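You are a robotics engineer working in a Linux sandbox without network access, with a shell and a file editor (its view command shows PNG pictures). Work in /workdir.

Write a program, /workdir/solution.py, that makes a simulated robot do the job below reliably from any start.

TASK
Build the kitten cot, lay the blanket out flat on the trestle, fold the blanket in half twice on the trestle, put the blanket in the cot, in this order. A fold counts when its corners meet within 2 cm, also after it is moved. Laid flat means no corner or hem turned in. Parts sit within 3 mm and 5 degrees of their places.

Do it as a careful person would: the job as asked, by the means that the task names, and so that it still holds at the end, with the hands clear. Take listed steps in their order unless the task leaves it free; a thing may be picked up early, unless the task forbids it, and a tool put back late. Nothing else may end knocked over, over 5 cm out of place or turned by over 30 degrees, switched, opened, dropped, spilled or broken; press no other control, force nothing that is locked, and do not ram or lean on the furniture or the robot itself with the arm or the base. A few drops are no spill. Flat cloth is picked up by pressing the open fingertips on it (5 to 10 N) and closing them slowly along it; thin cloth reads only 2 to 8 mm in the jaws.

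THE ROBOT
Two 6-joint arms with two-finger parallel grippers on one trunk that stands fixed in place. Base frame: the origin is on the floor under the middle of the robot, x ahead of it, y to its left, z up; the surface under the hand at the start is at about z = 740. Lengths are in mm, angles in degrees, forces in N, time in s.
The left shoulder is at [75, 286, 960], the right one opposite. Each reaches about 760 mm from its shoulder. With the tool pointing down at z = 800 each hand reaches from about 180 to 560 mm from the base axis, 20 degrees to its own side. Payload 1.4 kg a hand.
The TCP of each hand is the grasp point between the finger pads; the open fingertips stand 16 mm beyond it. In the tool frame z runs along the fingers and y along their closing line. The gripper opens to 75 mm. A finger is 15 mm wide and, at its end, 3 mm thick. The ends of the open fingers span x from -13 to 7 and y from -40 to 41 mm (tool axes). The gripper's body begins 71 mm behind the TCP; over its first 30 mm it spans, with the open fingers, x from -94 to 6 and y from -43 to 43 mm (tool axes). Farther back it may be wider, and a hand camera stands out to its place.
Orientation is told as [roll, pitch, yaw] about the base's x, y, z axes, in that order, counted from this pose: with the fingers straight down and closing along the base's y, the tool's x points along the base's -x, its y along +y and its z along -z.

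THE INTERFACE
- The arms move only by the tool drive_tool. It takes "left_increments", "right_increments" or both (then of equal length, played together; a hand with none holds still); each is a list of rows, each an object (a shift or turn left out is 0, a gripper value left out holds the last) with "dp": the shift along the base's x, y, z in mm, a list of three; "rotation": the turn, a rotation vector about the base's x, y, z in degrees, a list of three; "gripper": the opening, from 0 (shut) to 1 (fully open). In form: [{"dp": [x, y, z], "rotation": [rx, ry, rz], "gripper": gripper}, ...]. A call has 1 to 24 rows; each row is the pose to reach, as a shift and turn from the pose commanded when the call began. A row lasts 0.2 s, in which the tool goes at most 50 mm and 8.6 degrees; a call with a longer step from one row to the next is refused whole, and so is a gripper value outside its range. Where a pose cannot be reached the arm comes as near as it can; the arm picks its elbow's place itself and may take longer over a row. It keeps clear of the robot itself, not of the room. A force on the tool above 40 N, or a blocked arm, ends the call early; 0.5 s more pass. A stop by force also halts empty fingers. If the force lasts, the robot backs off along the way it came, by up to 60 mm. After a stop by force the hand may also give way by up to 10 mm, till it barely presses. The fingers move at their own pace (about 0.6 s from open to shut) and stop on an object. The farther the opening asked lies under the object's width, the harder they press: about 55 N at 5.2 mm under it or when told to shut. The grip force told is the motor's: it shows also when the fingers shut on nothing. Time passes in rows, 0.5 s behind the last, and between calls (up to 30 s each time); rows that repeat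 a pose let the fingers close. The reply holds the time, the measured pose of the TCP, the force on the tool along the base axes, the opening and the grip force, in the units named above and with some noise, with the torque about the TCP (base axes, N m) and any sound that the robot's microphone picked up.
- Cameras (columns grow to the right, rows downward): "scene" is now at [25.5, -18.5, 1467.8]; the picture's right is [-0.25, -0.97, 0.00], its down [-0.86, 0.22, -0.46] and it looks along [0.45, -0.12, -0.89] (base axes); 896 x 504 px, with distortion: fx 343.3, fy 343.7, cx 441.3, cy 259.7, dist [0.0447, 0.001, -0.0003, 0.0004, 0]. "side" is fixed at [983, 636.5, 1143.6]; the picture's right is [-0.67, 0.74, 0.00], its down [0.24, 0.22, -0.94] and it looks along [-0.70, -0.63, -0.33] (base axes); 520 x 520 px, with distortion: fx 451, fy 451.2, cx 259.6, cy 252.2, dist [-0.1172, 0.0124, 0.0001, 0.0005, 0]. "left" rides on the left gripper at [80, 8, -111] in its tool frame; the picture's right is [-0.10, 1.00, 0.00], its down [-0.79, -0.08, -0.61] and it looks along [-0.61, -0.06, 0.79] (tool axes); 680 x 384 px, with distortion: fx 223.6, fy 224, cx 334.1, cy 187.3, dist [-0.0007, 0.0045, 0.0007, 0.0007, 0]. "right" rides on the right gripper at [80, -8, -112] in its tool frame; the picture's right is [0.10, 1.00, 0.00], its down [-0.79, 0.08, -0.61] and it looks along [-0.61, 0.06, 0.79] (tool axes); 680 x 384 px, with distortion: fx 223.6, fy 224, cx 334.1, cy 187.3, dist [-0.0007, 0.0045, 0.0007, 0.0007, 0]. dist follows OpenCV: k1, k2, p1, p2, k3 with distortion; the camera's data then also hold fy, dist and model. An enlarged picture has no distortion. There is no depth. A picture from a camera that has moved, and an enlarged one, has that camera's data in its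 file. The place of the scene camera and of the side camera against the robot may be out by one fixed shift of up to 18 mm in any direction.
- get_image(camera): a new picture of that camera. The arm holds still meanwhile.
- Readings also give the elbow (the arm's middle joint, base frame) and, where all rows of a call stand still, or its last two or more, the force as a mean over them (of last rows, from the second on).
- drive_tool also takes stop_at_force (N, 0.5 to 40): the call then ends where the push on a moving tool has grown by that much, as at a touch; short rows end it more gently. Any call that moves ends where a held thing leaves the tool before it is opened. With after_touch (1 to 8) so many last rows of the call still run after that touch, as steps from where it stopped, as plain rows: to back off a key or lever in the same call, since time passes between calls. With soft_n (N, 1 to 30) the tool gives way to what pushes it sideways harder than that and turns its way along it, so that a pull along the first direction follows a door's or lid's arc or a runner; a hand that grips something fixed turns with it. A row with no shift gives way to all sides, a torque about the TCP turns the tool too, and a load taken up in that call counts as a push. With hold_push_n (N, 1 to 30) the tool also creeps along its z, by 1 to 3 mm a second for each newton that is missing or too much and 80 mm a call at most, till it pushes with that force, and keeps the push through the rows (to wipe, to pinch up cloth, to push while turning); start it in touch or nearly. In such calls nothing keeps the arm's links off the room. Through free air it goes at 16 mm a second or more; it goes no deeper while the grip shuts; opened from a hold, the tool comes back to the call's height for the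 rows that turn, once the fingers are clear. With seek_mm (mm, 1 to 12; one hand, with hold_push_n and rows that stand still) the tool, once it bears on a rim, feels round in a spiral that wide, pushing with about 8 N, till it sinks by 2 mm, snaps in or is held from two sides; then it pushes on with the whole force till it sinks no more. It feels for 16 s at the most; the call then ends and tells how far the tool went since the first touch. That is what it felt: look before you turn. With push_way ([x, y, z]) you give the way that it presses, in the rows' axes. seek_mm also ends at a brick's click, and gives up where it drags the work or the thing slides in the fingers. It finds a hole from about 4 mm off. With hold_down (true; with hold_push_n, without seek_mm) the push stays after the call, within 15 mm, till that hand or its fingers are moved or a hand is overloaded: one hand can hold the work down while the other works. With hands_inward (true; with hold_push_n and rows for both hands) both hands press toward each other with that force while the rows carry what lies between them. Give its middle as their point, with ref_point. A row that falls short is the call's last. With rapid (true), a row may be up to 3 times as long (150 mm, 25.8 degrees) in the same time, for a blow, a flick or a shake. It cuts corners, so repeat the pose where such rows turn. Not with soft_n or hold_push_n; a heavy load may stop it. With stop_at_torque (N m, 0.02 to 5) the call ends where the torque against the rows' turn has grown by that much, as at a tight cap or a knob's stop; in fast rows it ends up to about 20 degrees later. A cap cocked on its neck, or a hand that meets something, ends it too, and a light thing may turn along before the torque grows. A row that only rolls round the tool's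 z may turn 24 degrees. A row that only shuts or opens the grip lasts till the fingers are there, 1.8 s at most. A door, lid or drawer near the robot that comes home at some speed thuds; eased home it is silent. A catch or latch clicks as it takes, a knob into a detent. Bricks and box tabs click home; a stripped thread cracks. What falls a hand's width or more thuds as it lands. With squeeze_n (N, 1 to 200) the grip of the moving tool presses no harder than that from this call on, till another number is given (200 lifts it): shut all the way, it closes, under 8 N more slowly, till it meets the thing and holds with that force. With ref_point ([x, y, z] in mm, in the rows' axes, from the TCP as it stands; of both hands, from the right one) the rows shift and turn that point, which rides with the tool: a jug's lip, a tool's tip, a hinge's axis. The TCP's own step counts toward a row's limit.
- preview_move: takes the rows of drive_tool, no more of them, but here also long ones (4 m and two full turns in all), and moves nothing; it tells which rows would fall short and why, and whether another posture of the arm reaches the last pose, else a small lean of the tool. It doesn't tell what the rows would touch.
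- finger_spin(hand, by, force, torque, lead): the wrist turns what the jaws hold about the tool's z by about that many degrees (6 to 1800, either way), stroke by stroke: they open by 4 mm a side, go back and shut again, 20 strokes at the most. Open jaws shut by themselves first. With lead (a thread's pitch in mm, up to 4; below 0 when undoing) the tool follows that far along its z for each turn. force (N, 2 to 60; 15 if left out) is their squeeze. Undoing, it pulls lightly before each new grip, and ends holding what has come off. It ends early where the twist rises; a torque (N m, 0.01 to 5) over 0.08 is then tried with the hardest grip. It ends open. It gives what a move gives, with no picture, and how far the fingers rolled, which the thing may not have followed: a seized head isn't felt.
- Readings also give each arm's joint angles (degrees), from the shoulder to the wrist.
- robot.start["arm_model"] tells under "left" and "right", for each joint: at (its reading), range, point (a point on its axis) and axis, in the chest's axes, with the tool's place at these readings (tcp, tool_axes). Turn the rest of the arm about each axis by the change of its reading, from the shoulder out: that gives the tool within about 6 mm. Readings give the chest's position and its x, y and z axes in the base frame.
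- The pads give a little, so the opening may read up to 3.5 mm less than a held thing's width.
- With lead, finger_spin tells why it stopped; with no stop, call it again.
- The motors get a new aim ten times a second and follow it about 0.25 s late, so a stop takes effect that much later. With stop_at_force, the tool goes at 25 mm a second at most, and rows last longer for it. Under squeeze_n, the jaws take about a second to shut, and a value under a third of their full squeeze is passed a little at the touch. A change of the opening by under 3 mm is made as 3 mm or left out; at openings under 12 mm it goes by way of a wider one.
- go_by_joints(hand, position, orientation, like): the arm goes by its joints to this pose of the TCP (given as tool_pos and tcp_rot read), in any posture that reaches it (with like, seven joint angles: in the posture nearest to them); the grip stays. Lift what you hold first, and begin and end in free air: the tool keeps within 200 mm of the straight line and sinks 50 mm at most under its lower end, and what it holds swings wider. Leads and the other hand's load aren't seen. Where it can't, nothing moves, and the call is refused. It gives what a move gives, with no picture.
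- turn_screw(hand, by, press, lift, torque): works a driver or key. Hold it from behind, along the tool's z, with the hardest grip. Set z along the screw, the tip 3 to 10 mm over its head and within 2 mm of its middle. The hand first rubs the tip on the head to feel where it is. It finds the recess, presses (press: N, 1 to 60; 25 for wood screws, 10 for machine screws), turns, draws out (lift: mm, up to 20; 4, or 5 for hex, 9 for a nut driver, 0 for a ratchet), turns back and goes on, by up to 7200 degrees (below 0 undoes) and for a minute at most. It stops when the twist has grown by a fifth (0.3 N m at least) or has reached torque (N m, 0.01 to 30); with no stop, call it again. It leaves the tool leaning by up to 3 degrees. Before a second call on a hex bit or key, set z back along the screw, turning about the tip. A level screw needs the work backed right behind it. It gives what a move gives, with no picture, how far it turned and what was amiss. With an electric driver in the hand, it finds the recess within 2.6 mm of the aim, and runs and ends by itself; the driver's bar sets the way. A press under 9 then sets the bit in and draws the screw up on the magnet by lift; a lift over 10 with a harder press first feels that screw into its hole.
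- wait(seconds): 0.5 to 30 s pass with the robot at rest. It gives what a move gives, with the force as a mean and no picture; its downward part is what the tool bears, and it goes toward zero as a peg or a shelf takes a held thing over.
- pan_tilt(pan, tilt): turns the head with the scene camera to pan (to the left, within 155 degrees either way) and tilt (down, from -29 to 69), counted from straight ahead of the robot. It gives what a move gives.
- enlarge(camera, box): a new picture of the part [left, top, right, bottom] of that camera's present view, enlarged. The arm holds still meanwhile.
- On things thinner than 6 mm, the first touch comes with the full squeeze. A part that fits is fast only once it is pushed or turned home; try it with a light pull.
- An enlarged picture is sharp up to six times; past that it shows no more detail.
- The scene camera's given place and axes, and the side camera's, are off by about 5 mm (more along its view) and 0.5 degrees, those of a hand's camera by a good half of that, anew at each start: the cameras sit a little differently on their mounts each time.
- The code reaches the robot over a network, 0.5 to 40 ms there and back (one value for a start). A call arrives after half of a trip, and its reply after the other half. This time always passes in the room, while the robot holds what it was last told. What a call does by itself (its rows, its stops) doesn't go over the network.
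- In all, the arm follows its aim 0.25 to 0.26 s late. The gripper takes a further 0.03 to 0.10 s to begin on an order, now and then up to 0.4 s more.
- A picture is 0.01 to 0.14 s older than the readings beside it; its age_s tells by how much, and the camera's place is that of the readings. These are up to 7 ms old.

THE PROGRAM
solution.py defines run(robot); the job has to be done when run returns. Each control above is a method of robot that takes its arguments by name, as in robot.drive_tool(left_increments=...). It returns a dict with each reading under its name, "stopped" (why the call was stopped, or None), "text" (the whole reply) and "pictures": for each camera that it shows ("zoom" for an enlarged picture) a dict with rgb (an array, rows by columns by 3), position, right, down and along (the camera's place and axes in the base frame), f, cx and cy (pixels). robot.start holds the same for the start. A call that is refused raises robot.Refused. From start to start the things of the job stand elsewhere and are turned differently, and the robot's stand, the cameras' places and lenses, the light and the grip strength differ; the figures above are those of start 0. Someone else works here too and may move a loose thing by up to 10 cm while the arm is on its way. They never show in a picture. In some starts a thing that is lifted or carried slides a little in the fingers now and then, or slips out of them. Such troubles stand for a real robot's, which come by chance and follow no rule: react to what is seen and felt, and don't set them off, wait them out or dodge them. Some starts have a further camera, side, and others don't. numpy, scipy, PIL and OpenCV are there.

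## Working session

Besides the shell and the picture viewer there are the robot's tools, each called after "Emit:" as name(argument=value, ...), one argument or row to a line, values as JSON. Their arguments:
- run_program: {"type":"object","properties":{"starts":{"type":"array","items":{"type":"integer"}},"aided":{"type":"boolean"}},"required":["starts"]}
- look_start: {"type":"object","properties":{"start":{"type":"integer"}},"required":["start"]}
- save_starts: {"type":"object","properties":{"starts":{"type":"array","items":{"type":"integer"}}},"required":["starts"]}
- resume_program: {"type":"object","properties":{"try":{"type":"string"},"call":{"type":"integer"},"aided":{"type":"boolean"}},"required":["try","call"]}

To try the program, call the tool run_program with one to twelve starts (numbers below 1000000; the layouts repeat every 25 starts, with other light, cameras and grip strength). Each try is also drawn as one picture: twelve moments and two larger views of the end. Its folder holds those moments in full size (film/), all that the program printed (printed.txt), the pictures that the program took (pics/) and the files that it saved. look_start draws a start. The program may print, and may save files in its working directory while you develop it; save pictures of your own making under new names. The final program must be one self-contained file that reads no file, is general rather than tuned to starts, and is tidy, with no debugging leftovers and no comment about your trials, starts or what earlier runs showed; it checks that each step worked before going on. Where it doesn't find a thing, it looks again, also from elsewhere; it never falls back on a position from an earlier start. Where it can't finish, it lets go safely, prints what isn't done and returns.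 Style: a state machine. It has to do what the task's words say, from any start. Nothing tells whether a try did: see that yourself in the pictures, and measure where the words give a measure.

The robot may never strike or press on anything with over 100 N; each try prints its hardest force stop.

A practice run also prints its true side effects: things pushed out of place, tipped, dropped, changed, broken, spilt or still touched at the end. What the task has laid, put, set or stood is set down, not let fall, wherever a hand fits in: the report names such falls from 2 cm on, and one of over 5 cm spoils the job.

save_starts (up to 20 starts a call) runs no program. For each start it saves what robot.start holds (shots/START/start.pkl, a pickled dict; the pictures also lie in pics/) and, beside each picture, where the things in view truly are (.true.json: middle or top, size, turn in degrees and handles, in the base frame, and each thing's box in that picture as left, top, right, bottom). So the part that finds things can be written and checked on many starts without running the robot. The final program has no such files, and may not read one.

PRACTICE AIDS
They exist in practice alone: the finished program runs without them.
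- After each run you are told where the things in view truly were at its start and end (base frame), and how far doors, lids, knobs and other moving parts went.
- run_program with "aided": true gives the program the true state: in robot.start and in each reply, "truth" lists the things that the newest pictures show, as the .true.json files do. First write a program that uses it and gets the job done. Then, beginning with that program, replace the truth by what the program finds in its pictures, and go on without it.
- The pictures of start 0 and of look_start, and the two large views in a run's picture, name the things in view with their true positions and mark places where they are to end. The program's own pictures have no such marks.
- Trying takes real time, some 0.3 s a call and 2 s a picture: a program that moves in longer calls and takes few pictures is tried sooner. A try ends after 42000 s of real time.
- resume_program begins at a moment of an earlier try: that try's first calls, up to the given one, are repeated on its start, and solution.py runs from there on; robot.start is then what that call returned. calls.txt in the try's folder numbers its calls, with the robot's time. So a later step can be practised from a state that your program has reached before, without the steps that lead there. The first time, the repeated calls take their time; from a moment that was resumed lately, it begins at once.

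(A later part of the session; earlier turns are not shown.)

```bash
cd /workdir && cat src/g_build.py
```

```text
# ---------------------------------------------------------------- building the cot

ENTRY = POST_TOP - COT_FLOOR
FEET = block((-138, 138), (-SLOT_Y, SLOT_Y), [0])
FOOT_ENDS = block((-BOARD_HALF, BOARD_HALF), [0], [0])
FOOT_MARKS = block((-134, -80, 80, 134), [0], (0, 40))
JAWS, STAND_OFF = 34.0, shift(-70 * EZ)


def plate_grasps(xs, zs, tilts):
    """Tool poses that close on the faces of an upright plate, in the plate's frame."""
    x, z, tilt, flip = np.array(list(itertools.product(xs, zs, tilts, (0, 180))), float).T
    return frame(about(1, np.radians(tilt)) @ DOWN @ about(2, np.radians(flip)), np.c_[x, 0 * x, z])


def on_board(name, points):
    flat = points.reshape(-1, 3)[:, ::2]
    hulls = [cv2.convexHull(part[:, ::2].astype(np.float32))[:, 0] for part in BOARDS[name]]
    return np.any([within(hull, flat) for hull in hulls], 0).reshape(points.shape[:-1])


def board_points(name, step):
    points = block(np.linspace(-130, 130, round(260 / step) + 1), [0], np.arange(4, 150, step))
    return points[on_board(name, points)]


def board_grasps(name):
    """The grasps that have the pads on a board and keep its edge off the palm."""
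    grasps = plate_grasps(range(-120, 121, 15), range(22, 135, 9), range(-96, 97, 12))
    pads = apply(grasps, [(6, 0, 17), (-6, 0, 17), (6, 0, -8), (-14, 0, -8)])
    grasps = grasps[(on_board(name, pads) & ((norm(pads - PAW) > 22) | (name != "headboard"))).all(1)]
    x, _, z = np.moveaxis((board_points(name, 7) - grasps[:, None, :3, 3]) @ grasps[:, :3, :3], -1, 0)
    return grasps[(z > np.where((x > -112) & (x < 22), -42, -85)).all(1)]


def strain(rig, hand, poses, boxes, opening=JAWS, margin=2.0):
    """How near tool poses are to the arm's limits and to obstacles; infinite where they can't be taken."""
    joints, slack = rig.solve(hand, poses)
    costs, fits = np.full(slack.shape, np.inf), slack > 3
    room = clearance(arm_balls(hand, joints[fits], opening), boxes) - margin
    costs[fits] = np.where(room > 0, (np.maximum(14 - slack[fits], 0) / 6) ** 2 + (np.maximum(10 - room, 0) / 8) ** 2, np.inf)
    return costs


def insecurity(name, grasps, ups=EZ):
    """How far off centre grasps are, and how little a board may slide down in them."""
    above = apply(grasps, [6 * EZ]) + np.c_[[16, 24, 32, 40]] * np.reshape(ups, (-1, 1, 3))
    spare = on_board(name, above - 6 * EX) & on_board(name, above + 6 * EX)
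    return (grasps[:, 0, 3] / 110) ** 2 + 0.3 * (~spare).sum(1) ** 2


def grasp_costs(rig, hand, name, place, grasps, lift, boxes):
    """The cost of taking a board from a place, or setting it down there, with each grasp."""
    poses = np.array([place @ grasps, shift(lift * EZ) @ place @ grasps, place @ grasps @ STAND_OFF])
    costs = np.full(len(grasps), np.inf)
    fits = (solve_arm(hand, poses)[1] > 3).all(0)
    costs[fits] = strain(rig, hand, poses[:, fits], boxes).max(0) + insecurity(name, grasps[fits])
    return costs


def drags(rng, count, longest):
    """Random pulls on the cot's rails: where each takes hold, and the cot's poses as it slides."""
    holds = np.c_[rng.choice([-141.5, 141.5], count), np.clip(rng.uniform(-200, 200, count), -130, 130), np.full(count, 50)]
    pulls = about(2, rng.uniform(0, 2 * np.pi, count))[..., 0] * longest / 4 * np.sqrt(rng.random((count, 1)))
    angles = np.cross(holds, pulls)[:, 2] / 195 ** 2
    step = frame(about(2, angles / 2)) @ frame(about(2, angles / 2), pulls)
    return holds, np.stack([np.linalg.matrix_power(step, k) for k in range(5)], 1)


def tilted(end, push, low, high, sway=(0, 0)):
    """A board's pose from its seat: pushed toward one end; that end and the other so high over the posts and so far aside."""
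    slopes = np.degrees(end * np.array([0, high - low, sway[0] - sway[1]]) / BOARD_HALF / 2)
    return frame(turn(slopes), (end * push, np.mean(sway), ENTRY + (low + high) / 2))


def crowding(first, second):
    """How much two hands on one board are in each other's way."""
    balls = hand_balls(JAWS)
    return (np.maximum(40 - between(*((apply(grips, balls[:, :3]), balls[:, 3]) for grips in (first, second))), 0) / 12) ** 2


def draw_lots(rng, costs, count):
    weights = np.exp(costs.min() - costs)
    return rng.choice(len(costs), count, p=weights / weights.sum())


class Builder:
    """Takes the boards from the rack, passes them from hand to hand and slides them into the cot's posts."""

    def __init__(self, rig, scene):
        self.rig, self.scene, self.rng = rig, scene, np.random.default_rng(0)
        self.grasps = {name: board_grasps(name) for name in BOARDS}
        self.holder = self.grip = None

    def approach(self, hand, pose, boxes):
        self.rig.travel({hand: pose @ STAND_OFF}, boxes, {hand: JAWS})

    def take(self, hand, pose):
        """Moves the open fingers over a board or a rail and closes them; tells whether they hold it."""
        rig = self.rig
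        rig.move({hand: pose @ STAND_OFF}, bias=rig.sag([hand]), rows=2, more=True)
        rig.move({hand: pose}, pace=0.5)
        rig.settle([hand], 2.5, 2)
        rig.stay([hand], {hand: 0})
        trace("took", hand, rig.gap(hand), (inverse(pose) @ rig.pose(hand))[:3, 3])
        if 4 < rig.gap(hand) < 15:
            return True
        self.release(hand)
        return False

    def release(self, hand):
        rig = self.rig
        rig.move({hand: rig.pose(hand)}, bias=unbiased([hand]), more=True)
        rig.stay([hand], {hand: JAWS}, more=True)
        rig.load[hand] = ()
        rig.move({hand: rig.goal[hand] @ STAND_OFF})

    def drag_cot(self, cost_of, count):
        """Slides the cot by a rail to the pose of least cost that one pull can bring it to."""
        rig, scene = self.rig, self.scene
        holds, slides = drags(self.rng, count, 100)
        ends, around = scene.cot @ slides[:, -1], scene.boxes("cot", "table", *scene.seated)
        fits = scene.on_table(apply(ends, FEET), 12).all(1) & (around.distance(apply(ends, COT_RIM)).min(1) > 8)
        holds, slides, options = holds[fits], slides[fits], []
        costs = np.array([cost_of(end) for end in ends[fits]])
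        for i, hand in itertools.product(np.argsort(costs)[:25], set(HANDS) - {self.holder}):
            grasps = frame(turn(EZ, 90), holds[i]) @ plate_grasps([0], [0], range(-60, 61, 10))
            poses = scene.cot @ slides[i][:, None] @ grasps
            digging = poses[0, :, :3, 2] @ unit(poses[-1, 0, :3, 3] - poses[0, 0, :3, 3])
            strains = (strain(rig, hand, poses[0], scene.boxes("blanket"), margin=0)
                       + strain(rig, hand, np.r_[poses, poses @ STAND_OFF], scene.boxes("cot", "blanket", *scene.seated)).max(0)
                       + (1 + grasps[:, 2, 2]) + 20 * np.maximum(digging, 0) ** 2)
            options.append((costs[i] + 0.3 * strains.min(), hand, poses[:, np.argmin(strains)]))
        cost, hand, poses = min(options, key=lambda option: option[0], default=(np.inf, None, None))
        if not np.isfinite(cost):
            raise Trouble("the cot can't be brought within reach")
        goal = poses[-1] @ inverse(poses[0]) @ scene.cot
        trace("drag", hand, cost, poses[0, :3, 3], poses[0, :3, 2], "to", goal[:3, 3], heading(goal[:3, 0]))
        scene.make_way(hand, poses)
        self.approach(hand, poses[0], scene.boxes())
        before = scene.cot
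        scene.find_cot()
        if apart(before, scene.cot)[0] < 5 and self.take(hand, poses[0]):
            rig.move({hand: poses[1:]}, pace=0.25)
            rig.settle([hand], 4, 3)
            self.release(hand)
        scene.find_cot()

    def seat_costs(self, name, hand, cot, grasps):
        boxes = self.scene.boxes("cot", name, *self.scene.seated) + Boxes((cot, part) for part in COT_BOXES)
        return grasp_costs(self.rig, hand, name, cot @ SEATS[name], grasps, ENTRY + 14, boxes)

    def bring_within_reach(self, name):
        def reach(cot):
            cramped = max(62 - BODY.distance(apply(cot @ SEATS[name], FOOT_MARKS + 90 * EZ)).min(), 0) / 8
            return cramped + min(np.sort(self.seat_costs(name, hand, cot, self.grasps[name]))[3] for hand in HANDS)

        scene = self.scene
        for allowed in (1.8, 2.6, 3.0, 3.5, 4.5):
            trace("reach", reach(scene.cot))
            if reach(scene.cot) < allowed:
                return
            self.drag_cot(lambda cot: reach(cot) + norm(apply(cot, FEET) - apply(scene.cot, FEET)).max() / 200,
                          300 if np.isfinite(reach(scene.cot)) else 1500)
        raise Trouble("the posts stay out of reach")

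    def meeting_costs(self, name, places, grips):
        """How awkward it is for both hands to hold a board in each of these poses."""
        scene, eye = self.scene, self.rig.view.eye
        solved = {hand: self.rig.solve(hand, places @ [grip, grip @ STAND_OFF]) for hand, grip in grips.items()}
        slack = np.min([slack for _, slack in solved.values()], (0, 1))
        fits = np.flatnonzero(slack > 6)[:1500]
        costs, places = np.full(len(places), np.inf), places[fits]
        balls = [arm_balls(hand, solved[hand][0][0, fits], JAWS) for hand in HANDS]
        points, boxes = apply(places, board_points(name, 45)), scene.boxes()
        backed = [arm_balls(hand, solved[hand][0][1, fits], JAWS) for hand in reversed(HANDS)]
        room = np.min([between(*balls), *map(between, balls, backed), boxes.distance(points).min(1)]
                      + [clearance(b, boxes) for b in balls + backed], 0)
        behind = eye + (points - eye) * (eye[2] - TABLE_Z) / (eye[2] - points[..., 2:])
        seen = ((np.minimum(*(sight(eye, behind, b) for b in balls)) > 5) & (behind[..., 0] > 220)
                & scene.on_table(behind) & (scene.boxes("table", "cot", "blanket").distance(behind) > 20))
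        facing = np.abs((places[:, :3, 1] * unit(places[:, :3, 3] - eye)).sum(1))
        costs[fits] = ((np.maximum(40 - room, 0) / 12) ** 2 + (np.maximum(22 - slack[fits], 0) / 8) ** 2
                       + 3 * (1 - seen.mean(1)) + 4 * np.maximum(0.45 - facing, 0) + 1 - places[:, 2, 2]
                       + 0.5 * (1 - places[:, :3, 0] @ scene.cot[:3, 0])
                       + 0.5 * sum(insecurity(name, grip[fits], places[:, 2, :3]) for grip in grips.values()))
        return costs

    def meeting(self, name, hand, grips, costs):
        """The best way to pass a board on: its cost, the giver's grip, the board's pose and the taker's grip."""
        cot, rng, count, grasps = self.scene.cot, self.rng, 40000, self.grasps[name]
        ends = self.seat_costs(name, OTHER[hand], cot, grasps)
        if ends.min() > max(4.5, self.seat_costs(name, hand, cot, grasps).min()):
            wanted = self.meeting(name, OTHER[hand], grasps, 3 * insecurity(name, grasps))[1]
            ends = 8 + (norm(apply(grasps, HAND_MARKS) - apply(wanted, HAND_MARKS)).max(1) / 30) ** 2
        i, j = np.unique([draw_lots(rng, costs / 5, 20000), draw_lots(rng, ends / 5, 20000)], axis=1)
        costs = costs[i] + ends[j]
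        pairs = draw_lots(rng, costs + crowding(grips[i], grasps[j]), count)
        draws = rng.uniform((240, -250, 860, -35, -35, -180), (460, 250, 1020, 35, 35, 180), (count, 6))
        for spread in (1.0, 0.6, 0.3, 0.0):
            places = frame(Rotation.from_euler("xyz", draws[:, 3:], True).as_matrix(), draws[:, :3])
            totals = costs[pairs] + self.meeting_costs(name, places, {hand: grips[i[pairs]], OTHER[hand]: grasps[j[pairs]]})
            best = np.repeat(np.argsort(totals)[:40], 25)
            pairs, draws = pairs[best], draws[best] + spread * rng.normal(0, (30, 30, 20, 8, 8, 10), (len(best), 6))
        return totals[best[0]], grips[i[pairs[0]]], places[best[0]], grasps[j[pairs[0]]]

    def hold(self, name, hand, grip):
        self.holder, self.grip = hand, grip
        points = apply(inverse(grip), board_points(name, 28))
        self.rig.load[hand] = np.c_[points, np.full(len(points), 8)]

    def watch(self, name, lookout=None):
        """Measures how the board sits in the hand."""
        rig, hand = self.rig, self.holder
        if rig.gap(hand) < 4:
            raise Trouble("the %s slipped out" % name)
        guess = rig.pose(hand) @ inverse(self.grip)
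        pose = self.scene.see_board(name, guess, ((0.5, 6, 0.5), (10, 1.5, 10)), lookout)
        if pose is not None:
            grip = inverse(pose) @ rig.pose(hand)
            if ((pose - guess) @ self.grip)[2, 3] < 10 and abs(grip[1, 3]) < 11:
                self.hold(name, hand, grip)

    def fetch(self, name):
        rig, scene, grasps, options = self.rig, self.scene, self.grasps[name], []
        place = scene.boards[name]
        lift = 50 if place[2, 3] < TABLE_Z + 18 else TABLE_Z + POST_TOP + 20 - place[2, 3]
        for hand in HANDS:
            costs = grasp_costs(rig, hand, name, place, grasps, lift, scene.boxes(name))
            if np.isfinite(costs).any():
                direct = costs + self.seat_costs(name, hand, scene.cot, grasps)
                cost, grip, _, _ = self.meeting(name, hand, grasps, costs)
                options += [(direct.min(), hand, grasps[np.argmin(direct)]), (cost + 1, hand, grip)]
        cost, hand, grip = min(options, key=lambda option: option[0], default=(np.inf, None, None))
        if not np.isfinite(cost):
            raise Trouble("the %s is out of reach" % name)
        trace("fetch", name, hand, cost, grip[:3, 3], grip[:3, 2])
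        scene.make_way(hand, [place @ grip])
        self.approach(hand, place @ grip, scene.boxes())
        seen = scene.see_board(name, place, ((1, 0.3, 3), (10, 10, 1)))
        if (seen is not None and apart(seen, place)[0] > 12) or not self.take(hand, place @ grip):
            raise Trouble("the %s is not where it was" % name)
        del scene.boards[name]
        self.hold(name, hand, inverse(place) @ rig.pose(hand))
        rig.move({hand: shift(lift * EZ) @ rig.goal[hand]}, pace=0.25, bias={hand: rig.lean(hand, 2 * EZ)})
        self.watch(name)

    def can_insert(self, name):
        return self.seat_costs(name, self.holder, self.scene.cot, self.grip[None])[0] < 7

    def pass_on(self, name):
        rig, scene, giver, taker = self.rig, self.scene, self.holder, OTHER[self.holder]
        cost, _, place, grip = self.meeting(name, giver, self.grip[None], np.zeros(1))
        if cost > 25:
            raise Trouble("the hands can't meet")
        trace("meeting", cost, place[:3, 3], place[:3, 0], place[:3, 2], grip[:3, 3], grip[:3, 2])
        scene.make_way(giver, [place @ self.grip])
        rig.travel({giver: place @ self.grip}, scene.boxes())
        self.watch(name)
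        rig.move({giver: place @ self.grip}, bias=rig.sag([giver]))
        self.approach(taker, place @ grip, scene.boxes())
        self.watch(name)
        place = rig.pose(giver) @ inverse(self.grip)
        if not self.take(taker, place @ grip):
            raise Trouble("the other hand missed the %s" % name)
        self.hold(name, taker, self.grip @ inverse(rig.pose(giver)) @ rig.pose(taker))
        self.release(giver)
        scene.rest([giver], 2)

    def feet(self, name):
        """How far the two ends of the held board's foot are from their places, in the cot's axes."""
        pose = inverse(self.scene.cot @ SEATS[name]) @ self.rig.pose(self.holder) @ inverse(self.grip)
        return apply(pose, FOOT_ENDS) - FOOT_ENDS

    def post_lookout(self, name):
        """Puts the free hand where its camera sees the foot of the held board and both posts."""
        rig, scene, hand = self.rig, self.scene, OTHER[self.holder]
        seat, view = scene.cot @ SEATS[name], rig.hand_views[hand]
        marks = apply(seat, FOOT_MARKS * (1, 1, 2) + ENTRY * EZ)
        fingers = hand_balls(75.0)[len(HAND_BALLS):]
        open_view = (~shade(view, (fingers[:, :3], fingers[:, 3]), 4)).view(np.uint8)
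        joints = self.rng.uniform((-45, -10, 25, -70, -70, -100), (45, 85, 140, 75, 70, 100), (60000, 6))
        joints[:, 0] += heading(seat[:3, 3] - ARM_BASE[hand])
        tools = tool_pose(hand, joints)
        eyes = apply(tools, [view.eye])
        ways = unit(apply(inverse(seat), eyes[:, 0]) - ENTRY * EZ)
        pixels = view.pixels((marks - tools[:, None, :3, 3]) @ tools[:, :3, :3])
        costs = (norm(eyes[:, 0] - seat[:3, 3]) / 250 + 12 * np.maximum(0.65 - np.abs(ways[:, 1]), 0) ** 2
                 + 10 * (ways[:, 2] - 0.38) ** 2 + 20 * (tools[:, 2, 3] < TABLE_Z + 90)
                 + 20 * ~view.shows(pixels, 60).all(1) + 12 * (1 - sample(open_view, pixels).mean(1))
                 + 2 * (norm(eyes[:, 0] - apply(rig.goal[hand], view.eye)) < 70))
        fits = np.argsort(costs)[:800]
        joints, eyes, costs = joints[fits], eyes[fits], costs[fits]
        own = arm_balls(hand, joints)
        room, seen = clearance(own, scene.boxes()), sight(eyes, marks, own)
        for height in (0, ENTRY + 25):
            posture = solve_arm(self.holder, seat @ shift(height * EZ) @ self.grip)[0]
            room = np.minimum(room, between(own, arm_balls(self.holder, posture, JAWS, rig.load[self.holder])) - 25)
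            seen = np.minimum(seen, sight(eyes, marks, arm_balls(self.holder, posture, 9)))
        costs += (np.maximum(50 - room, 0) / 12) ** 2 + 6 * (seen < 6).mean(1)
        trace("lookout", costs.min(), apply(inverse(seat), eyes[np.argmin(costs), 0]), room[np.argmin(costs)], seen[np.argmin(costs)].min())
        rig.travel({hand: tool_pose(hand, joints[np.argmin(costs)])}, scene.boxes(), {hand: 75})

    def bring(self, name, poses, **options):
        """Moves the held board through poses that are given from its seat."""
        self.rig.move({self.holder: self.scene.cot @ SEATS[name] @ poses @ self.grip}, **options)

    def line_up(self, name, end, push, low, high):
        """Brings the board to a pose over the slots as exactly as the soft joints allow."""
        rig, hand, pose = self.rig, self.holder, tilted(end, push, low, high)
        self.bring(name, pose, pace=0.3)
        self.watch(name, OTHER[hand])
        for _ in range(4):
            self.bring(name, pose, bias=rig.sag([hand], 0.7))
            trace("feet", self.feet(name).ravel())
            if (np.abs(self.feet(name) + FOOT_ENDS - apply(pose, FOOT_ENDS)) < (2.5, 1.7, 4)).all():
                break

    def slide_in(self, name):
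        """Sets first one end of the board into its slot, then the other, and lowers it; tells whether it is down."""
        rig, hand, aim = self.rig, self.holder, 0.0
        wiggle = np.c_[np.linspace(0, 1, 12), 4.5 * np.sin(np.arange(1, 13) * np.pi / 2)]
        for attempt in range(8):
            if attempt > 1:
                self.scene.find_cot()
            back, aside = self.rng.uniform((3, -3), (9, 3)) if attempt > 2 else (4.5, 0)
            self.watch(name, OTHER[hand])
            feet = self.feet(name)
            inside = feet[:, 2] < ENTRY - 10
            trace("state", feet.ravel(), board=name)
            if (np.abs(feet[inside, :2]) > (11, 6)).any():
                self.bring(name, tilted(1, 0, 20, 20), pace=0.3)
            elif feet[:, 2].max() < 8:
                return True
            elif inside.all():
                for height in (feet[:, 2].min() - 12, 4, -2, -4):
                    if self.feet(name)[:, 2].max() > 4:
                        self.bring(name, shift(max(height, -4) * EZ), pace=0.15, bias=rig.sag([hand], 0.5))
            elif inside.any():
                end = 1 if inside[1] else -1
                self.line_up(name, end, 1, -24, 8)
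                self.bring(name, [tilted(end, 4, -26, 4 - 32 * share, (0, aside + sway)) for share, sway in wiggle], rows=14)
            else:
                end = 1 if self.grip[0, 3] > 20 else -1
                aim = np.clip(aim - 0.7 * feet[(end + 1) // 2, 1] + aside, -4, 4) * (attempt > 0)
                self.line_up(name, end, -back, 8, 40)
                self.bring(name, [tilted(end, back * (share - 1), 4 - 28 * share, 36 - 26 * share, (aim + sway, aim + sway))
                                  for share, sway in wiggle], rows=14)
        return False

    def insert(self, name):
        rig, scene, hand = self.rig, self.scene, self.holder
        scene.make_way(hand, [scene.cot @ SEATS[name] @ self.grip])
        rig.travel({hand: scene.cot @ SEATS[name] @ tilted(1, 0, 40, 40) @ self.grip}, scene.boxes())
        scene.find_cot()
        rig.stay([hand], bias=rig.sag([hand]), more=True)
        self.post_lookout(name)
        if not self.slide_in(name):
            raise Trouble("the %s does not go into the posts" % name)
        scene.rest([OTHER[hand]], 2)
        self.release(hand)
        self.holder, scene.boards[name] = None, scene.cot @ SEATS[name]

    def check_seat(self, name):
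        scene = self.scene
        scene.step_aside(HANDS, apply(scene.boards[name], board_points(name, 45)))
        scene.find_cot()
        seat = scene.cot @ SEATS[name]
        pose = scene.see_board(name, seat, ((0.5, 5, 0.3), (2, 0.7, 10)))
        if pose is None:
            raise Trouble("the %s is not in its posts" % name)
        scene.boards[name] = pose
        trace("seat", *apart(pose, seat), board=name)
        if np.less(apart(pose, seat), (6, 1.8)).all():
            scene.seated.append(name)
        return name in scene.seated

    def build(self, name):
        self.bring_within_reach(name)
        self.fetch(name)
        for _ in range(3):
            if self.can_insert(name):
                break
            self.pass_on(name)
        self.insert(name)
        self.check_seat(name)
```

```bash
cd /workdir && cat src/h_cloth.py src/i_fold.py src/j_job.py
```

```text
# ---------------------------------------------------------------- handling the blanket

LONG, SHORT = 520.0, 380.0
DIAGONAL = np.hypot(LONG, SHORT)
HEM = np.r_[block((-SHORT / 2, SHORT / 2), np.linspace(-LONG / 2, LONG / 2, 19), [0]),
            block(np.linspace(-SHORT / 2, SHORT / 2, 14), (-LONG / 2, -LONG / 3, LONG / 3, LONG / 2), [0])]
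P = dict(depth=44, clear=16, press=8, follow=0.5, wipe=0, tension=12, nod=5)


def trailing(length, laid, friction=0.3):
    """How far beyond a cloth's free end, and how high, it is held so that a part of it lies taut."""
    pull, hanging = friction * laid + 1e-3, length - laid
    return laid + pull * np.arcsinh(hanging / pull), np.hypot(hanging, pull) - pull


class Nip:
    """Where the fingers are to meet on the cloth, and from how far before and beyond that point along a heading."""

    def __init__(self, point, closing, before, beyond=0.0, care=(1, 0.7, 4), nod=0.0):
        self.point, self.closing, self.care, self.nod = at_height(point, TABLE_Z), closing, care, nod
        self.opening, self.back = before + beyond, (before - beyond) / 2

    def facing(self, way):
        """Counts the closing line from that end which is nearer to a heading, so that the cloth isn't twisted."""
        if abs(wrap(self.closing - way)) > 90:
            self.closing, self.back, self.nod = self.closing + 180, -self.back, -self.nod
        return self


def corner_nip(point, inward, layers=1):
    depth, nod = {1: (44, 0), 2: (48, 5)}[layers]
    return Nip(point + depth * toward(inward), inward, (depth + 14) / np.cos(np.radians(nod)), nod=nod)


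def approaches(nips, later):
    return {hand: [Station(nip.point + 85 * EZ, nip.closing, nip.nod, (0.4, 0.2, 0.4), FREE, nip.opening, 6, nip.back),
                   Station(nip.point + (2 + nip.nod / 3 * np.sign(nip.nod)) * EZ, nip.closing, nip.nod, nip.care, pinching(nip.nod),
                           nip.opening, 2, nip.back, 0)] + (later[hand] if later else []) for hand, nip in nips.items()}


class Cloth:
    """Pinches, carries and lays the blanket."""

    def __init__(self, rig, scene):
        self.rig, self.scene = rig, scene
        self.flips, self.spot, self.run_up = {}, None, 0.0

    def at(self, away, left, up=0.0):
        return apply(self.spot, (away, left, up))

    def local(self, points):
        return apply(inverse(self.spot), points)

    def way(self, degrees=0.0):
        return heading(self.spot[:3, 0]) + degrees

    def choose_spot(self, cot):
        """Picks the place for the flat blanket: clear of the edges and of the things, in sight and near."""
        scene, eye = self.scene, self.rig.view.eye
        spots = scene.table @ np.concatenate([frame(turn(EZ, yaw), block(np.arange(-190, -60, 6), np.arange(-130, 150, 8), [0]))
                                              for yaw in range(-12, 13, 3)])
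        points = apply(spots, HEM)
        things = scene.boxes("table", "blanket", "cot", *scene.seated) + Boxes([(cot, np.concatenate(COT))])
        edges = (scene.table_size / 2 + 5 - np.abs(apply(inverse(scene.table), points)[..., :2])).min(-1)
        over_beam = eye + (points - eye) * (eye[2] - 899) / (eye[2] - TABLE_Z)
        room = np.minimum.reduce([edges, things.distance(points + 10 * EZ), BODY.distance(over_beam - 30 * EZ) + 5]).min(1)
        scores = np.minimum(room, 22 + room / 4) - 0.15 * norm(spots[:, :2, 3] - (250, 0))
        self.spot = spots[np.argmax(scores)]
        self.run_up = max(far for far in range(0, 51, 5)
                          if not far or things.distance(apply(self.spot, HEM[HEM[:, 0] > 150] + (far, 0, 10))).min() > 3)
        trace("spot", self.spot[:3, 3], self.way(), room[np.argmax(scores)], self.run_up)

    def look(self):
        region = apply(self.spot, HEM * (1.1, 1.1, 1))
        self.scene.expect_blanket(region)
        self.scene.step_aside([hand for hand in HANDS if hand not in self.flips], region)
        outline = self.scene.find_blanket()
        trace("blanket", outline.area / LONG / SHORT, outline=outline)
        return outline

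    def plan(self, stations, flips=None):
        cost, paths, flips = plan_paths(self.rig, stations, self.scene.boxes("table", "blanket"), flips,
                                        any(hand not in stations for hand in self.flips))
        if not np.isfinite(cost):
            raise Trouble("the blanket is out of reach")
        for hand in paths:
            if OTHER[hand] not in {**paths, **self.flips}:
                self.scene.make_way(hand, paths[hand])
        return paths, flips

    def effort(self, nips, later=None):
        return plan_paths(self.rig, approaches(nips, later), self.scene.boxes("table", "blanket"), None,
                          any(hand not in nips for hand in self.flips))[0]

    def take(self, nips, later):
        for _ in range(2):
            if self.pinch({hand: nip for hand, nip in nips.items() if hand not in self.flips}, None if self.flips else later):
                return
        raise Trouble("the fingers got no hold of the blanket")

    def pinch(self, nips, later=None):
        """Presses the open fingertips on the cloth, closes them slowly and lifts; later are stations to go on to."""
        rig = self.rig
        paths, flips = self.plan(approaches(nips, later))
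        downs = {hand: path[1] for hand, path in paths.items()}
        shut = {hand: shift(P["follow"] * (nips[hand].point - tip(pose))) @ pose for hand, pose in downs.items()}
        rig.travel({hand: path[0] for hand, path in paths.items()}, self.scene.boxes(),
                   {hand: nip.opening for hand, nip in nips.items()}, more=True)
        rig.move({hand: shift(22 * EZ) @ pose for hand, pose in downs.items()})
        rig.move(downs, bias=rig.sag(nips), more=True)
        free = {hand: rig.bias[hand] for hand in nips}
        pressing = {hand: rig.lean(hand, -P["press"] * EZ) for hand in nips}
        rig.stay(nips, bias=pressing, rows=2)
        trace("pressed", [(tip(rig.pose(h)) - tip(rig.goal[h]), rig.goal[h][:3, 2]) for h in nips])
        with contextlib.suppress(Stopped):
            rig.move(shut, {hand: (nip.opening, 0) for hand, nip in nips.items()}, rows=9)
        with contextlib.suppress(Stopped):
            if any(rig.opening[hand] for hand in nips):
                rig.move(shut, dict.fromkeys(nips, 0), bias=pressing)
        with contextlib.suppress(Stopped):
            rig.move({hand: shift(45 * EZ) @ pose for hand, pose in shut.items()}, bias=free, pace=0.5)
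        trace("pinched", list(P.values()), [(h[0], rig.gap(h), (tip(rig.pose(h)) - nips[h].point).astype(int)) for h in nips], grips=(rig, nips))
        self.flips.update({hand: flips[hand] for hand in nips if 0.8 < rig.gap(hand) < 35 and not rig.opening[hand]})
        return all(hand in self.flips for hand in nips)

    def carry(self, stations, **options):
        self.rig.move(self.plan(stations, self.flips)[0], **options)
        if not options.get("more") and any(self.rig.gap(hand) < 0.8 for hand in stations):
            raise Trouble("the blanket slipped out")

    def line(self, course, **options):
        """Stations for both hands from rows of (away, span, up)."""
        return {hand: [Station(self.at(away, SIDE[hand] * span / 2, up), self.way(), **options)
                       for away, span, up in course] for hand in HANDS}

    def span(self):
        return norm(tip(self.rig.pose("left")) - tip(self.rig.pose("right")))

    def stretch(self):
        """Lifts the blanket and parts the hands until it is taut between them; gives their distance."""
        rig = self.rig
        self.carry(self.line([(60, max(self.span(), 350), 420)]), pace=0.6)
        while True:
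            across = tip(rig.goal["left"]) - tip(rig.goal["right"])
            if norm(across) > min(self.span() + 22, DIAGONAL):
                trace("taut", norm(across), self.span())
                return self.span()
            rig.move({hand: shift(20 * SIDE[hand] * unit(across)) @ rig.goal[hand] for hand in HANDS})

    def lay(self, place, ends, hanging, run, splay=30, low=10, turned=0):
        """Lands the hanging cloth's hem at a place and draws the hands back from there, so far at most.

        ends tells how far to the left each hand is.
        """
        course = [(0, hanging + 25)] + [trailing(hanging, share * hanging) for share in (0.04, 0.2, 0.4, 0.6, 0.75)]
        course = [(back, up) for back, up in course if back < run] + [(run, low)] * int(run > hanging - 15)
        stations = {hand: [Station(apply(place, (-back, left, up)), heading(place[:3, 0]) + turned - splay * np.sign(left) * (up < 100),
                                   15 * (up < 100), (0.3, 0.3, 0.3), opening=20, margin=12 if up > 100 else 4)
                           for back, up in course] for hand, left in ends.items()}
        paths = self.plan(stations, self.flips)[0]
        self.rig.move({hand: path[0] for hand, path in paths.items()}, pace=0.3)
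        self.rig.stay(paths, bias=self.rig.sag(paths, 0.7), rows=4, more=True)
        self.rig.move({hand: path[1:] for hand, path in paths.items()}, pace=0.45)
        trace("laid", [tip(self.rig.pose(h)).astype(int) for h in HANDS], hands=["left", "right"])

    def let_go(self, outward):
        """Opens hands and strokes the cloth out with them, each toward a heading."""
        rig, stations = self.rig, {}
        flips = {hand: self.flips[hand] for hand in outward}
        for hand, way in outward.items():
            closing, point = heading(rig.goal[hand][:3, 1]) + 180 * flips[hand], tip(rig.goal[hand])
            stations[hand] = [Station(point + out * toward(way) + up * EZ, closing, care=(0.4, 0.15, 0.15), opening=30, margin=2)
                              for out, up in ((15 + P["wipe"], 0), (15 + P["wipe"], 45), (10, 110))]
        paths = self.plan(stations, flips)[0]
        rig.move({hand: shift(10 * toward(way)) @ rig.goal[hand] for hand, way in outward.items()},
                 dict.fromkeys(outward, 30), rows=4, more=True)
        self.flips = {hand: flip for hand, flip in self.flips.items() if hand not in outward}
        rig.move(paths, pace=0.5)

    def put_down(self):
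        """Lowers what the hands still hold of the blanket onto the trestle."""
        self.flips = {hand: flip for hand, flip in self.flips.items() if 0.8 < self.rig.gap(hand) < 35}
        if self.flips:
            height = max(tip(self.rig.goal[hand])[2] for hand in self.flips) - TABLE_Z
            stations = self.line([(20, 260, height), (-90, 260, 40)])
            self.carry({hand: stations[hand] for hand in self.flips}, pace=0.5, more=True)
            self.let_go({hand: self.way(90 * SIDE[hand]) for hand in self.flips})

    def grab(self, tips):
        """Pinches up a tip of the outline with each hand named; after a miss it looks where that tip has got to."""
        for attempt in range(3):
            if attempt:
                seen = self.look().tips()
                tips = {hand: min(seen, key=lambda t: norm(t.point - old.point) - 40 * t.score)
                        for hand, old in tips.items() if hand not in self.flips}
            vary()
            if self.pinch({hand: corner_nip(t.point, t.inward).facing(self.way()) for hand, t in tips.items()},
                          self.line([(100, LONG, 400)])):
                return
        raise Trouble("the fingers got no hold of the blanket")


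class Spreader:
    """Lays the blanket out flat."""

    def __init__(self, cloth):
        self.cloth, self.rig, self.trust = cloth, cloth.rig, {}

    def take(self, tips):
        self.cloth.grab(tips)
        self.trust.update({hand: t.score for hand, t in tips.items()})

    def take_by_the_tail(self, outline):
        """Hangs the blanket from one hand and draws it aside, so that the other gets its lowest corner."""
        cloth = self.cloth
        best = max(outline.tips(), key=lambda t: norm(t.point - outline.points.mean(0)) + 200 * (t.score > 0.6)
                   + 3 * min(t.point[0] - 225, 0))
        hand = "right" if cloth.local(best.point)[1] < 100 else "left"
        side = -SIDE[hand]
        self.take({hand: best})
        start = at_height((best.point + cloth.at(-50, 150 * side)) / 2, TABLE_Z + 300)
        for points, pace in (([start, cloth.at(-80, 150 * side, 520), cloth.at(-80, 150 * side, 670)], 0.6),
                             ([cloth.at(-70, 140 * side, 630), cloth.at(0, -115 * side, 380), cloth.at(30, -290 * side, 370)], 0.4)):
            cloth.carry({hand: [Station(point, cloth.way(), care=(0.1, 0.15, 0.15)) for point in points]}, pace=pace)
        self.take({OTHER[hand]: max(cloth.look().tips(), key=lambda t: t.point @ toward(cloth.way(100 * side)) + 80 * t.score)})

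    def long_edge(self, tips):
        """The two tips, by hand, that look most like the ends of a long edge; None if no two do."""
        pairs = [(a, b) for a, b in itertools.permutations(tips, 2) if min(a.score, b.score) > 0.25
                 and LONG - 70 < norm(a.point - b.point) < LONG + 25 and (a.point - b.point) @ self.cloth.spot[:3, 1] > 300]
        return dict(zip(HANDS, max(pairs, key=lambda pair: sum(t.score + self.cloth.local(t.point)[0] / 600 for t in pair)))) if pairs else None

    def lay_out(self):
        """Lays the blanket down from both hands; trades a hold for a free corner until they have a long edge."""
        cloth, rig = self.cloth, self.rig
        outward = {hand: cloth.way(135 * SIDE[hand]) for hand in HANDS}
        for _ in range(4):
            span = cloth.stretch()
            hanging = min(LONG * SHORT / (span + 30), LONG) - 5
            cloth.lay(cloth.spot @ shift(SHORT / 2 + cloth.run_up, 0, 0),
                      {hand: SIDE[hand] * min(span + P["tension"], LONG + 20) / 2 for hand in HANDS},
                      hanging, min(SHORT + cloth.run_up - 15, hanging + 60))
            holds = {hand: tip(rig.pose(hand)) for hand in HANDS}
            tips = [t for t in cloth.look().tips() if (t.point - holds["left"]) @ cloth.spot[:3, 0] > 150]
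            if not tips or self.long_edge(tips):
                break
            kept, corner = min(itertools.product(HANDS, tips), key=lambda choice: (
                min(abs(norm(choice[1].point - holds[choice[0]]) + 30 - LONG) / 100, 1)
                - 1.5 * min(self.trust[choice[0]] / 0.5, 1) - 3 * min(choice[1].score / 0.5, 1)))
            trace("trade", kept, self.trust, corner.point, corner.score, norm(corner.point - holds[kept]))
            cloth.let_go({OTHER[kept]: outward[OTHER[kept]]})
            self.trust[kept] *= 0.5
            self.take({OTHER[kept]: corner})
        else:
            raise Trouble("no long edge of the blanket was found")
        cloth.let_go(outward)

    def corners(self, outline):
        """The outline's outermost tips, counter-clockwise from the near right one."""
        return [max(outline.tips(), key=lambda t: t.point @ toward(self.cloth.way(angle)) + 30 * t.score)
                for angle in (-135, -45, 45, 135)]

    def is_flat(self, outline):
        tips = self.corners(outline)
        points = np.array([t.point for t in tips])
        sides = np.roll(points, -1, 0) - points
        dents = np.abs(np.cross(unit(sides), outline.points[:, None] - points)[..., 2]).min(1)
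        trace("flat", norm(sides), dents.max(), np.array([t.score for t in tips]))
        return (norm(sides) > np.tile((SHORT, LONG), 2) - 25).all() and dents.max() < 20 and min(t.score for t in tips) > 0.3

    def spread(self):
        """One round of laying the blanket out; tells whether it already lay flat."""
        outline = self.cloth.look()
        if self.is_flat(outline):
            return True
        edge = self.long_edge(outline.tips())
        if edge:
            self.take(edge)
        else:
            self.take_by_the_tail(outline)
        self.lay_out()
        return False


# ---------------------------------------------------------------- folding

Q = dict(lead=11, off=22, nod4=16, wall=85, side=38, low=26, edge=1, aside=28, out=5, held=50, last=15, sway=1, open=-15, wide=70, press=5, drag=20)


def rectangle(outline, way):
    """Where the four sides of an outline meet, counter-clockwise from the near right as seen along a heading."""
    points, lines = outline.points[:, :2], []
    box = cv2.boxPoints(cv2.minAreaRect(points.astype(np.float32))).astype(float)
    box = np.array([box[np.argmax(unit(box - box.mean(0)) @ toward(way + angle)[:2])] for angle in (-135, -45, 45, 135)])
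    for start, end in zip(box, np.roll(box, -1, 0)):
        along = unit(end - start)
        run, inset = (points - start) @ along, (points - start) @ (-along[1], along[0])
        side = points[(inset < inset[np.abs(run - norm(end - start) / 2) < 30].min() + 25) & (run > 30) & (run < norm(end - start) - 30)]
        x, y, *point = cv2.fitLine(side.astype(np.float32), cv2.DIST_HUBER, 0, 0.01, 0.01).ravel()
        lines.append((-y, x, np.dot((-y, x), point)))
    return np.array([at_height(np.linalg.solve([a[:2], b[:2]], [a[2], b[2]]), TABLE_Z) for a, b in zip(np.roll(lines, 1, 0), lines)])


class Fold:
    """The way of the hands that bring one edge of the lying blanket over onto the opposite one.

    corners run counter-clockwise from the right end of the edge that is lifted, as seen along the fold;
    sides tells for each hand whether it takes the left end (1) or the right one (-1).
    """

    def __init__(self, corners, sides, layers, drag):
        self.sides, self.layers, self.low = sides, layers, 6 + 10 * layers
        start, end = corners[[0, 3]].mean(0), corners[[1, 2]].mean(0)
        self.way, self.length = heading(end - start), norm(end - start)
        self.ends = {hand: corners[(3 + side) // 2] - drag * toward(self.way) for hand, side in sides.items()}
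        self.nips = {hand: corner_nip(corners[(3 + 3 * side) // 2], self.way - 45 * side, layers).facing(self.way)
                     for hand, side in sides.items()}
        lying, free, half = self.length / 2 + 40, self.length - 25, norm(corners[3] - corners[0]) / 2 - 14
        line = self.length - drag - lying
        high = np.interp(lying, *trailing(free, np.linspace(0, free - 1, 50)))
        course = [(12 + line / 4, 0.4 * high), (0.6 * line, 0.75 * high), (line, high), (line, free - lying + 35)]
        self.lift = {hand: [Station(start + turn(EZ, self.way) @ (run, side * half, up), self.way, give=30) for run, up in course]
                     for hand, side in sides.items()}
        for row in self.lift.values():
            row[-1].shown = np.array(list(self.ends.values()))

    def descent(self):
        return {hand: [Station(self.ends[hand] + Q["off"] * toward(self.way - 135 * side) - share * self.length / 2 * toward(self.way)
                               + (self.low + 0.375 * share * self.length) * EZ, self.way + 40 * side * (1 - share),
                               -15 * (share < 0.3), (0.3, 0.3, 0.3), opening=20, margin=4, give=0)
                       for share in (0.8, 0.45, 0.15, 0)] for hand, side in self.sides.items()}

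    def course(self):
        return {hand: self.lift[hand][2:] + row[1::2] for hand, row in self.descent().items()}


class Folder:
    """Folds the flat blanket twice and lays it in the cot."""

    def __init__(self, cloth):
        self.cloth, self.rig, self.scene = cloth, cloth.rig, cloth.scene

    def fold(self, folds, leads):
        """Makes the easiest of some folds; leads tells how far each corner is to land from the one that is seen."""
        cloth, rig = self.cloth, self.rig
        fold = min(folds, key=lambda fold: cloth.effort(fold.nips, fold.course())) if folds[1:] else folds[0]
        trace("fold", fold.sides, fold.ends)
        cloth.take(fold.nips, fold.course())
        cloth.carry(fold.lift, pace=0.4)
        tips = [t for t in cloth.look().tips() if t.score > 0.02]
        moves = {}
        for hand, side in fold.sides.items():
            seen = [at_height(t.point - fold.ends[hand], 0) for t in tips if abs(wrap(t.inward - fold.way + 135 * side)) < 25]
            if seen and min(map(norm, seen)) < 70:
                moves[hand] = min(seen, key=norm)
        trace("moves", moves)
        if not moves:
            raise Trouble("the corners that are to be met are not in sight")
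        for hand, side in fold.sides.items():
            fold.ends[hand] += moves[hand if hand in moves else OTHER[hand]] + turn(EZ, fold.way) @ leads[side]
        paths = cloth.plan(fold.descent(), cloth.flips)[0]
        rig.move({hand: path[:-1] for hand, path in paths.items()}, pace=0.4)
        rig.move({hand: path[-1] for hand, path in paths.items()}, pace=0.3, bias=rig.sag(HANDS, 0.7))
        rig.settle(HANDS, 5, 1)
        trace("laid", [(tip(rig.pose(h)).astype(int), (tip(rig.pose(h)) - tip(rig.goal[h])).astype(int), rig.goal[h][:3, 2]) for h in HANDS], hands=HANDS)
        cloth.let_go({hand: fold.way + 45 * side for hand, side in fold.sides.items()})

    def corners(self):
        return rectangle(self.cloth.look(), self.cloth.way())

    def fold_once(self, corners):
        self.fold([Fold(corners, {"left": 1, "right": -1}, 1, SHORT / 2 - 45)], dict.fromkeys((1, -1), (0, -Q["lead"], 0)))

    def fold_twice(self, corners):
        drag = np.clip(-170 - corners[1, 1], 30, LONG / 2 - 25)
        self.fold([Fold(np.roll(corners, 1, 0), {"left": side, "right": -side}, 2, drag) for side in (1, -1)],
                  {1: (-Q["lead"] - 3, 0, 0), -1: (0, 0, 0)})

    def tuck_in(self, corners, hand="right"):
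        """Carries the folded blanket by its four corners, and lays it along the cot's diagonal."""
        cloth, rig, cot = self.cloth, self.rig, self.scene.cot
        stack, way = corners[1], heading(corners[3] - corners[1])
        along, across = unit(corners[[0, 2]] - stack)
        nip = Nip(stack + Q["aside"] * along + (36 - Q["out"]) * across, heading(across), 37, 37, (3, 1.5, 4), nod=Q["nod4"])
        slant, closing = np.degrees(np.arctan2(SHORT, LONG)), heading(cot[:3, 1])
        end = apply(cot, (136 - Q["side"] - Q["aside"], -167 + Q["wall"], COT_FLOOR))
        hanging = DIAGONAL / 2 - 35
        lift = [Station(nip.point + run * toward(way) + up * EZ, way - slant * (up < 200), sway=-Q["sway"] * slant * min(up / 200, 1))
                for run, up in ((30, 150), (170, hanging + 40), (170, hanging + 130))]
        course = [(40, hanging + 105), (0, hanging + 25)] + [trailing(hanging, share * hanging) for share in (0.04, 0.2, 0.4, 0.6, 0.75)]
        lay = [Station(end + (hanging + Q["drag"] - run) * toward(closing + slant) + up * EZ, closing + slant * np.clip(up / 100 - 0.3, 0, 1),
                       Q["last"] * (up < 150), (0.5, 0.3, 0.3), opening=20, margin=4, sway=-Q["sway"] * slant * np.clip(up / 100 - 0.3, 0, 1))
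               for run, up in course + [(hanging + Q["drag"], Q["low"])]]
        cloth.take({hand: nip}, {hand: lift[1:] + lay[1::3]})
        cloth.carry({hand: lift + lay[:2]}, pace=0.4)
        rig.stay([hand], bias=rig.sag([hand], 0.7), rows=4)
        trace("lift", img=film(cloth))
        for k in range(2, 8, 3):
            cloth.carry({hand: lay[k:k + 3]}, pace=0.4)
            trace("lift", img=film(cloth))
        self.unpinch(hand, end, closing)

    def unpinch(self, hand, point, closing):
        """Presses the held layers down at a point and lets their ends unroll while the inner finger keeps them there."""
        cloth, rig = self.cloth, self.rig
        path = cloth.plan({hand: [Station(point + up * EZ, closing, nod, (1, 1, 2), pinching(nod), opening, 1, opening / 2, 0)
                                  for up, nod, opening in ((8, Q["last"], 10), (8, Q["open"], Q["wide"]), (70, Q["open"], Q["wide"]), (130, 0, 60))]},
                          cloth.flips)[0][hand]
        free = rig.sag([hand])
        rig.move({hand: path[0]}, bias=free, more=True)
        rig.stay([hand], bias={hand: rig.lean(hand, -Q["press"] * EZ)}, rows=2)
        trace("laid", tip(rig.pose(hand)), tip(rig.goal[hand]), hands=["right"])
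        cloth.flips = {}
        rig.move({hand: path[1]}, {hand: (10, Q["wide"])}, rows=8)
        trace("laid", tip(rig.pose(hand)), tip(rig.goal[hand]), hands=["right"])
        rig.move({hand: path[2:]}, bias=free, pace=0.4)


def make_room(scene, builder, cloth, home):
    aside = shift(-100 * scene.table[:3, 1]) @ home
    cloth.choose_spot(aside)
    spot = Boxes([(cloth.spot, np.r_[HEM - 500 * EZ, HEM + 500 * EZ])])

    def crowded(cot):
        return max(min(45, spot.distance(apply(aside, COT_RIM)).min()) - spot.distance(apply(cot, COT_RIM)).min(), 0)

    for allowed in (8, 12, 20):
        if crowded(scene.cot) > allowed:
            builder.drag_cot(lambda cot: crowded(cot) / 5 + norm(apply(cot, FEET) - apply(home, FEET)).max() / 60, 4000)
    cloth.choose_spot(scene.cot)
```

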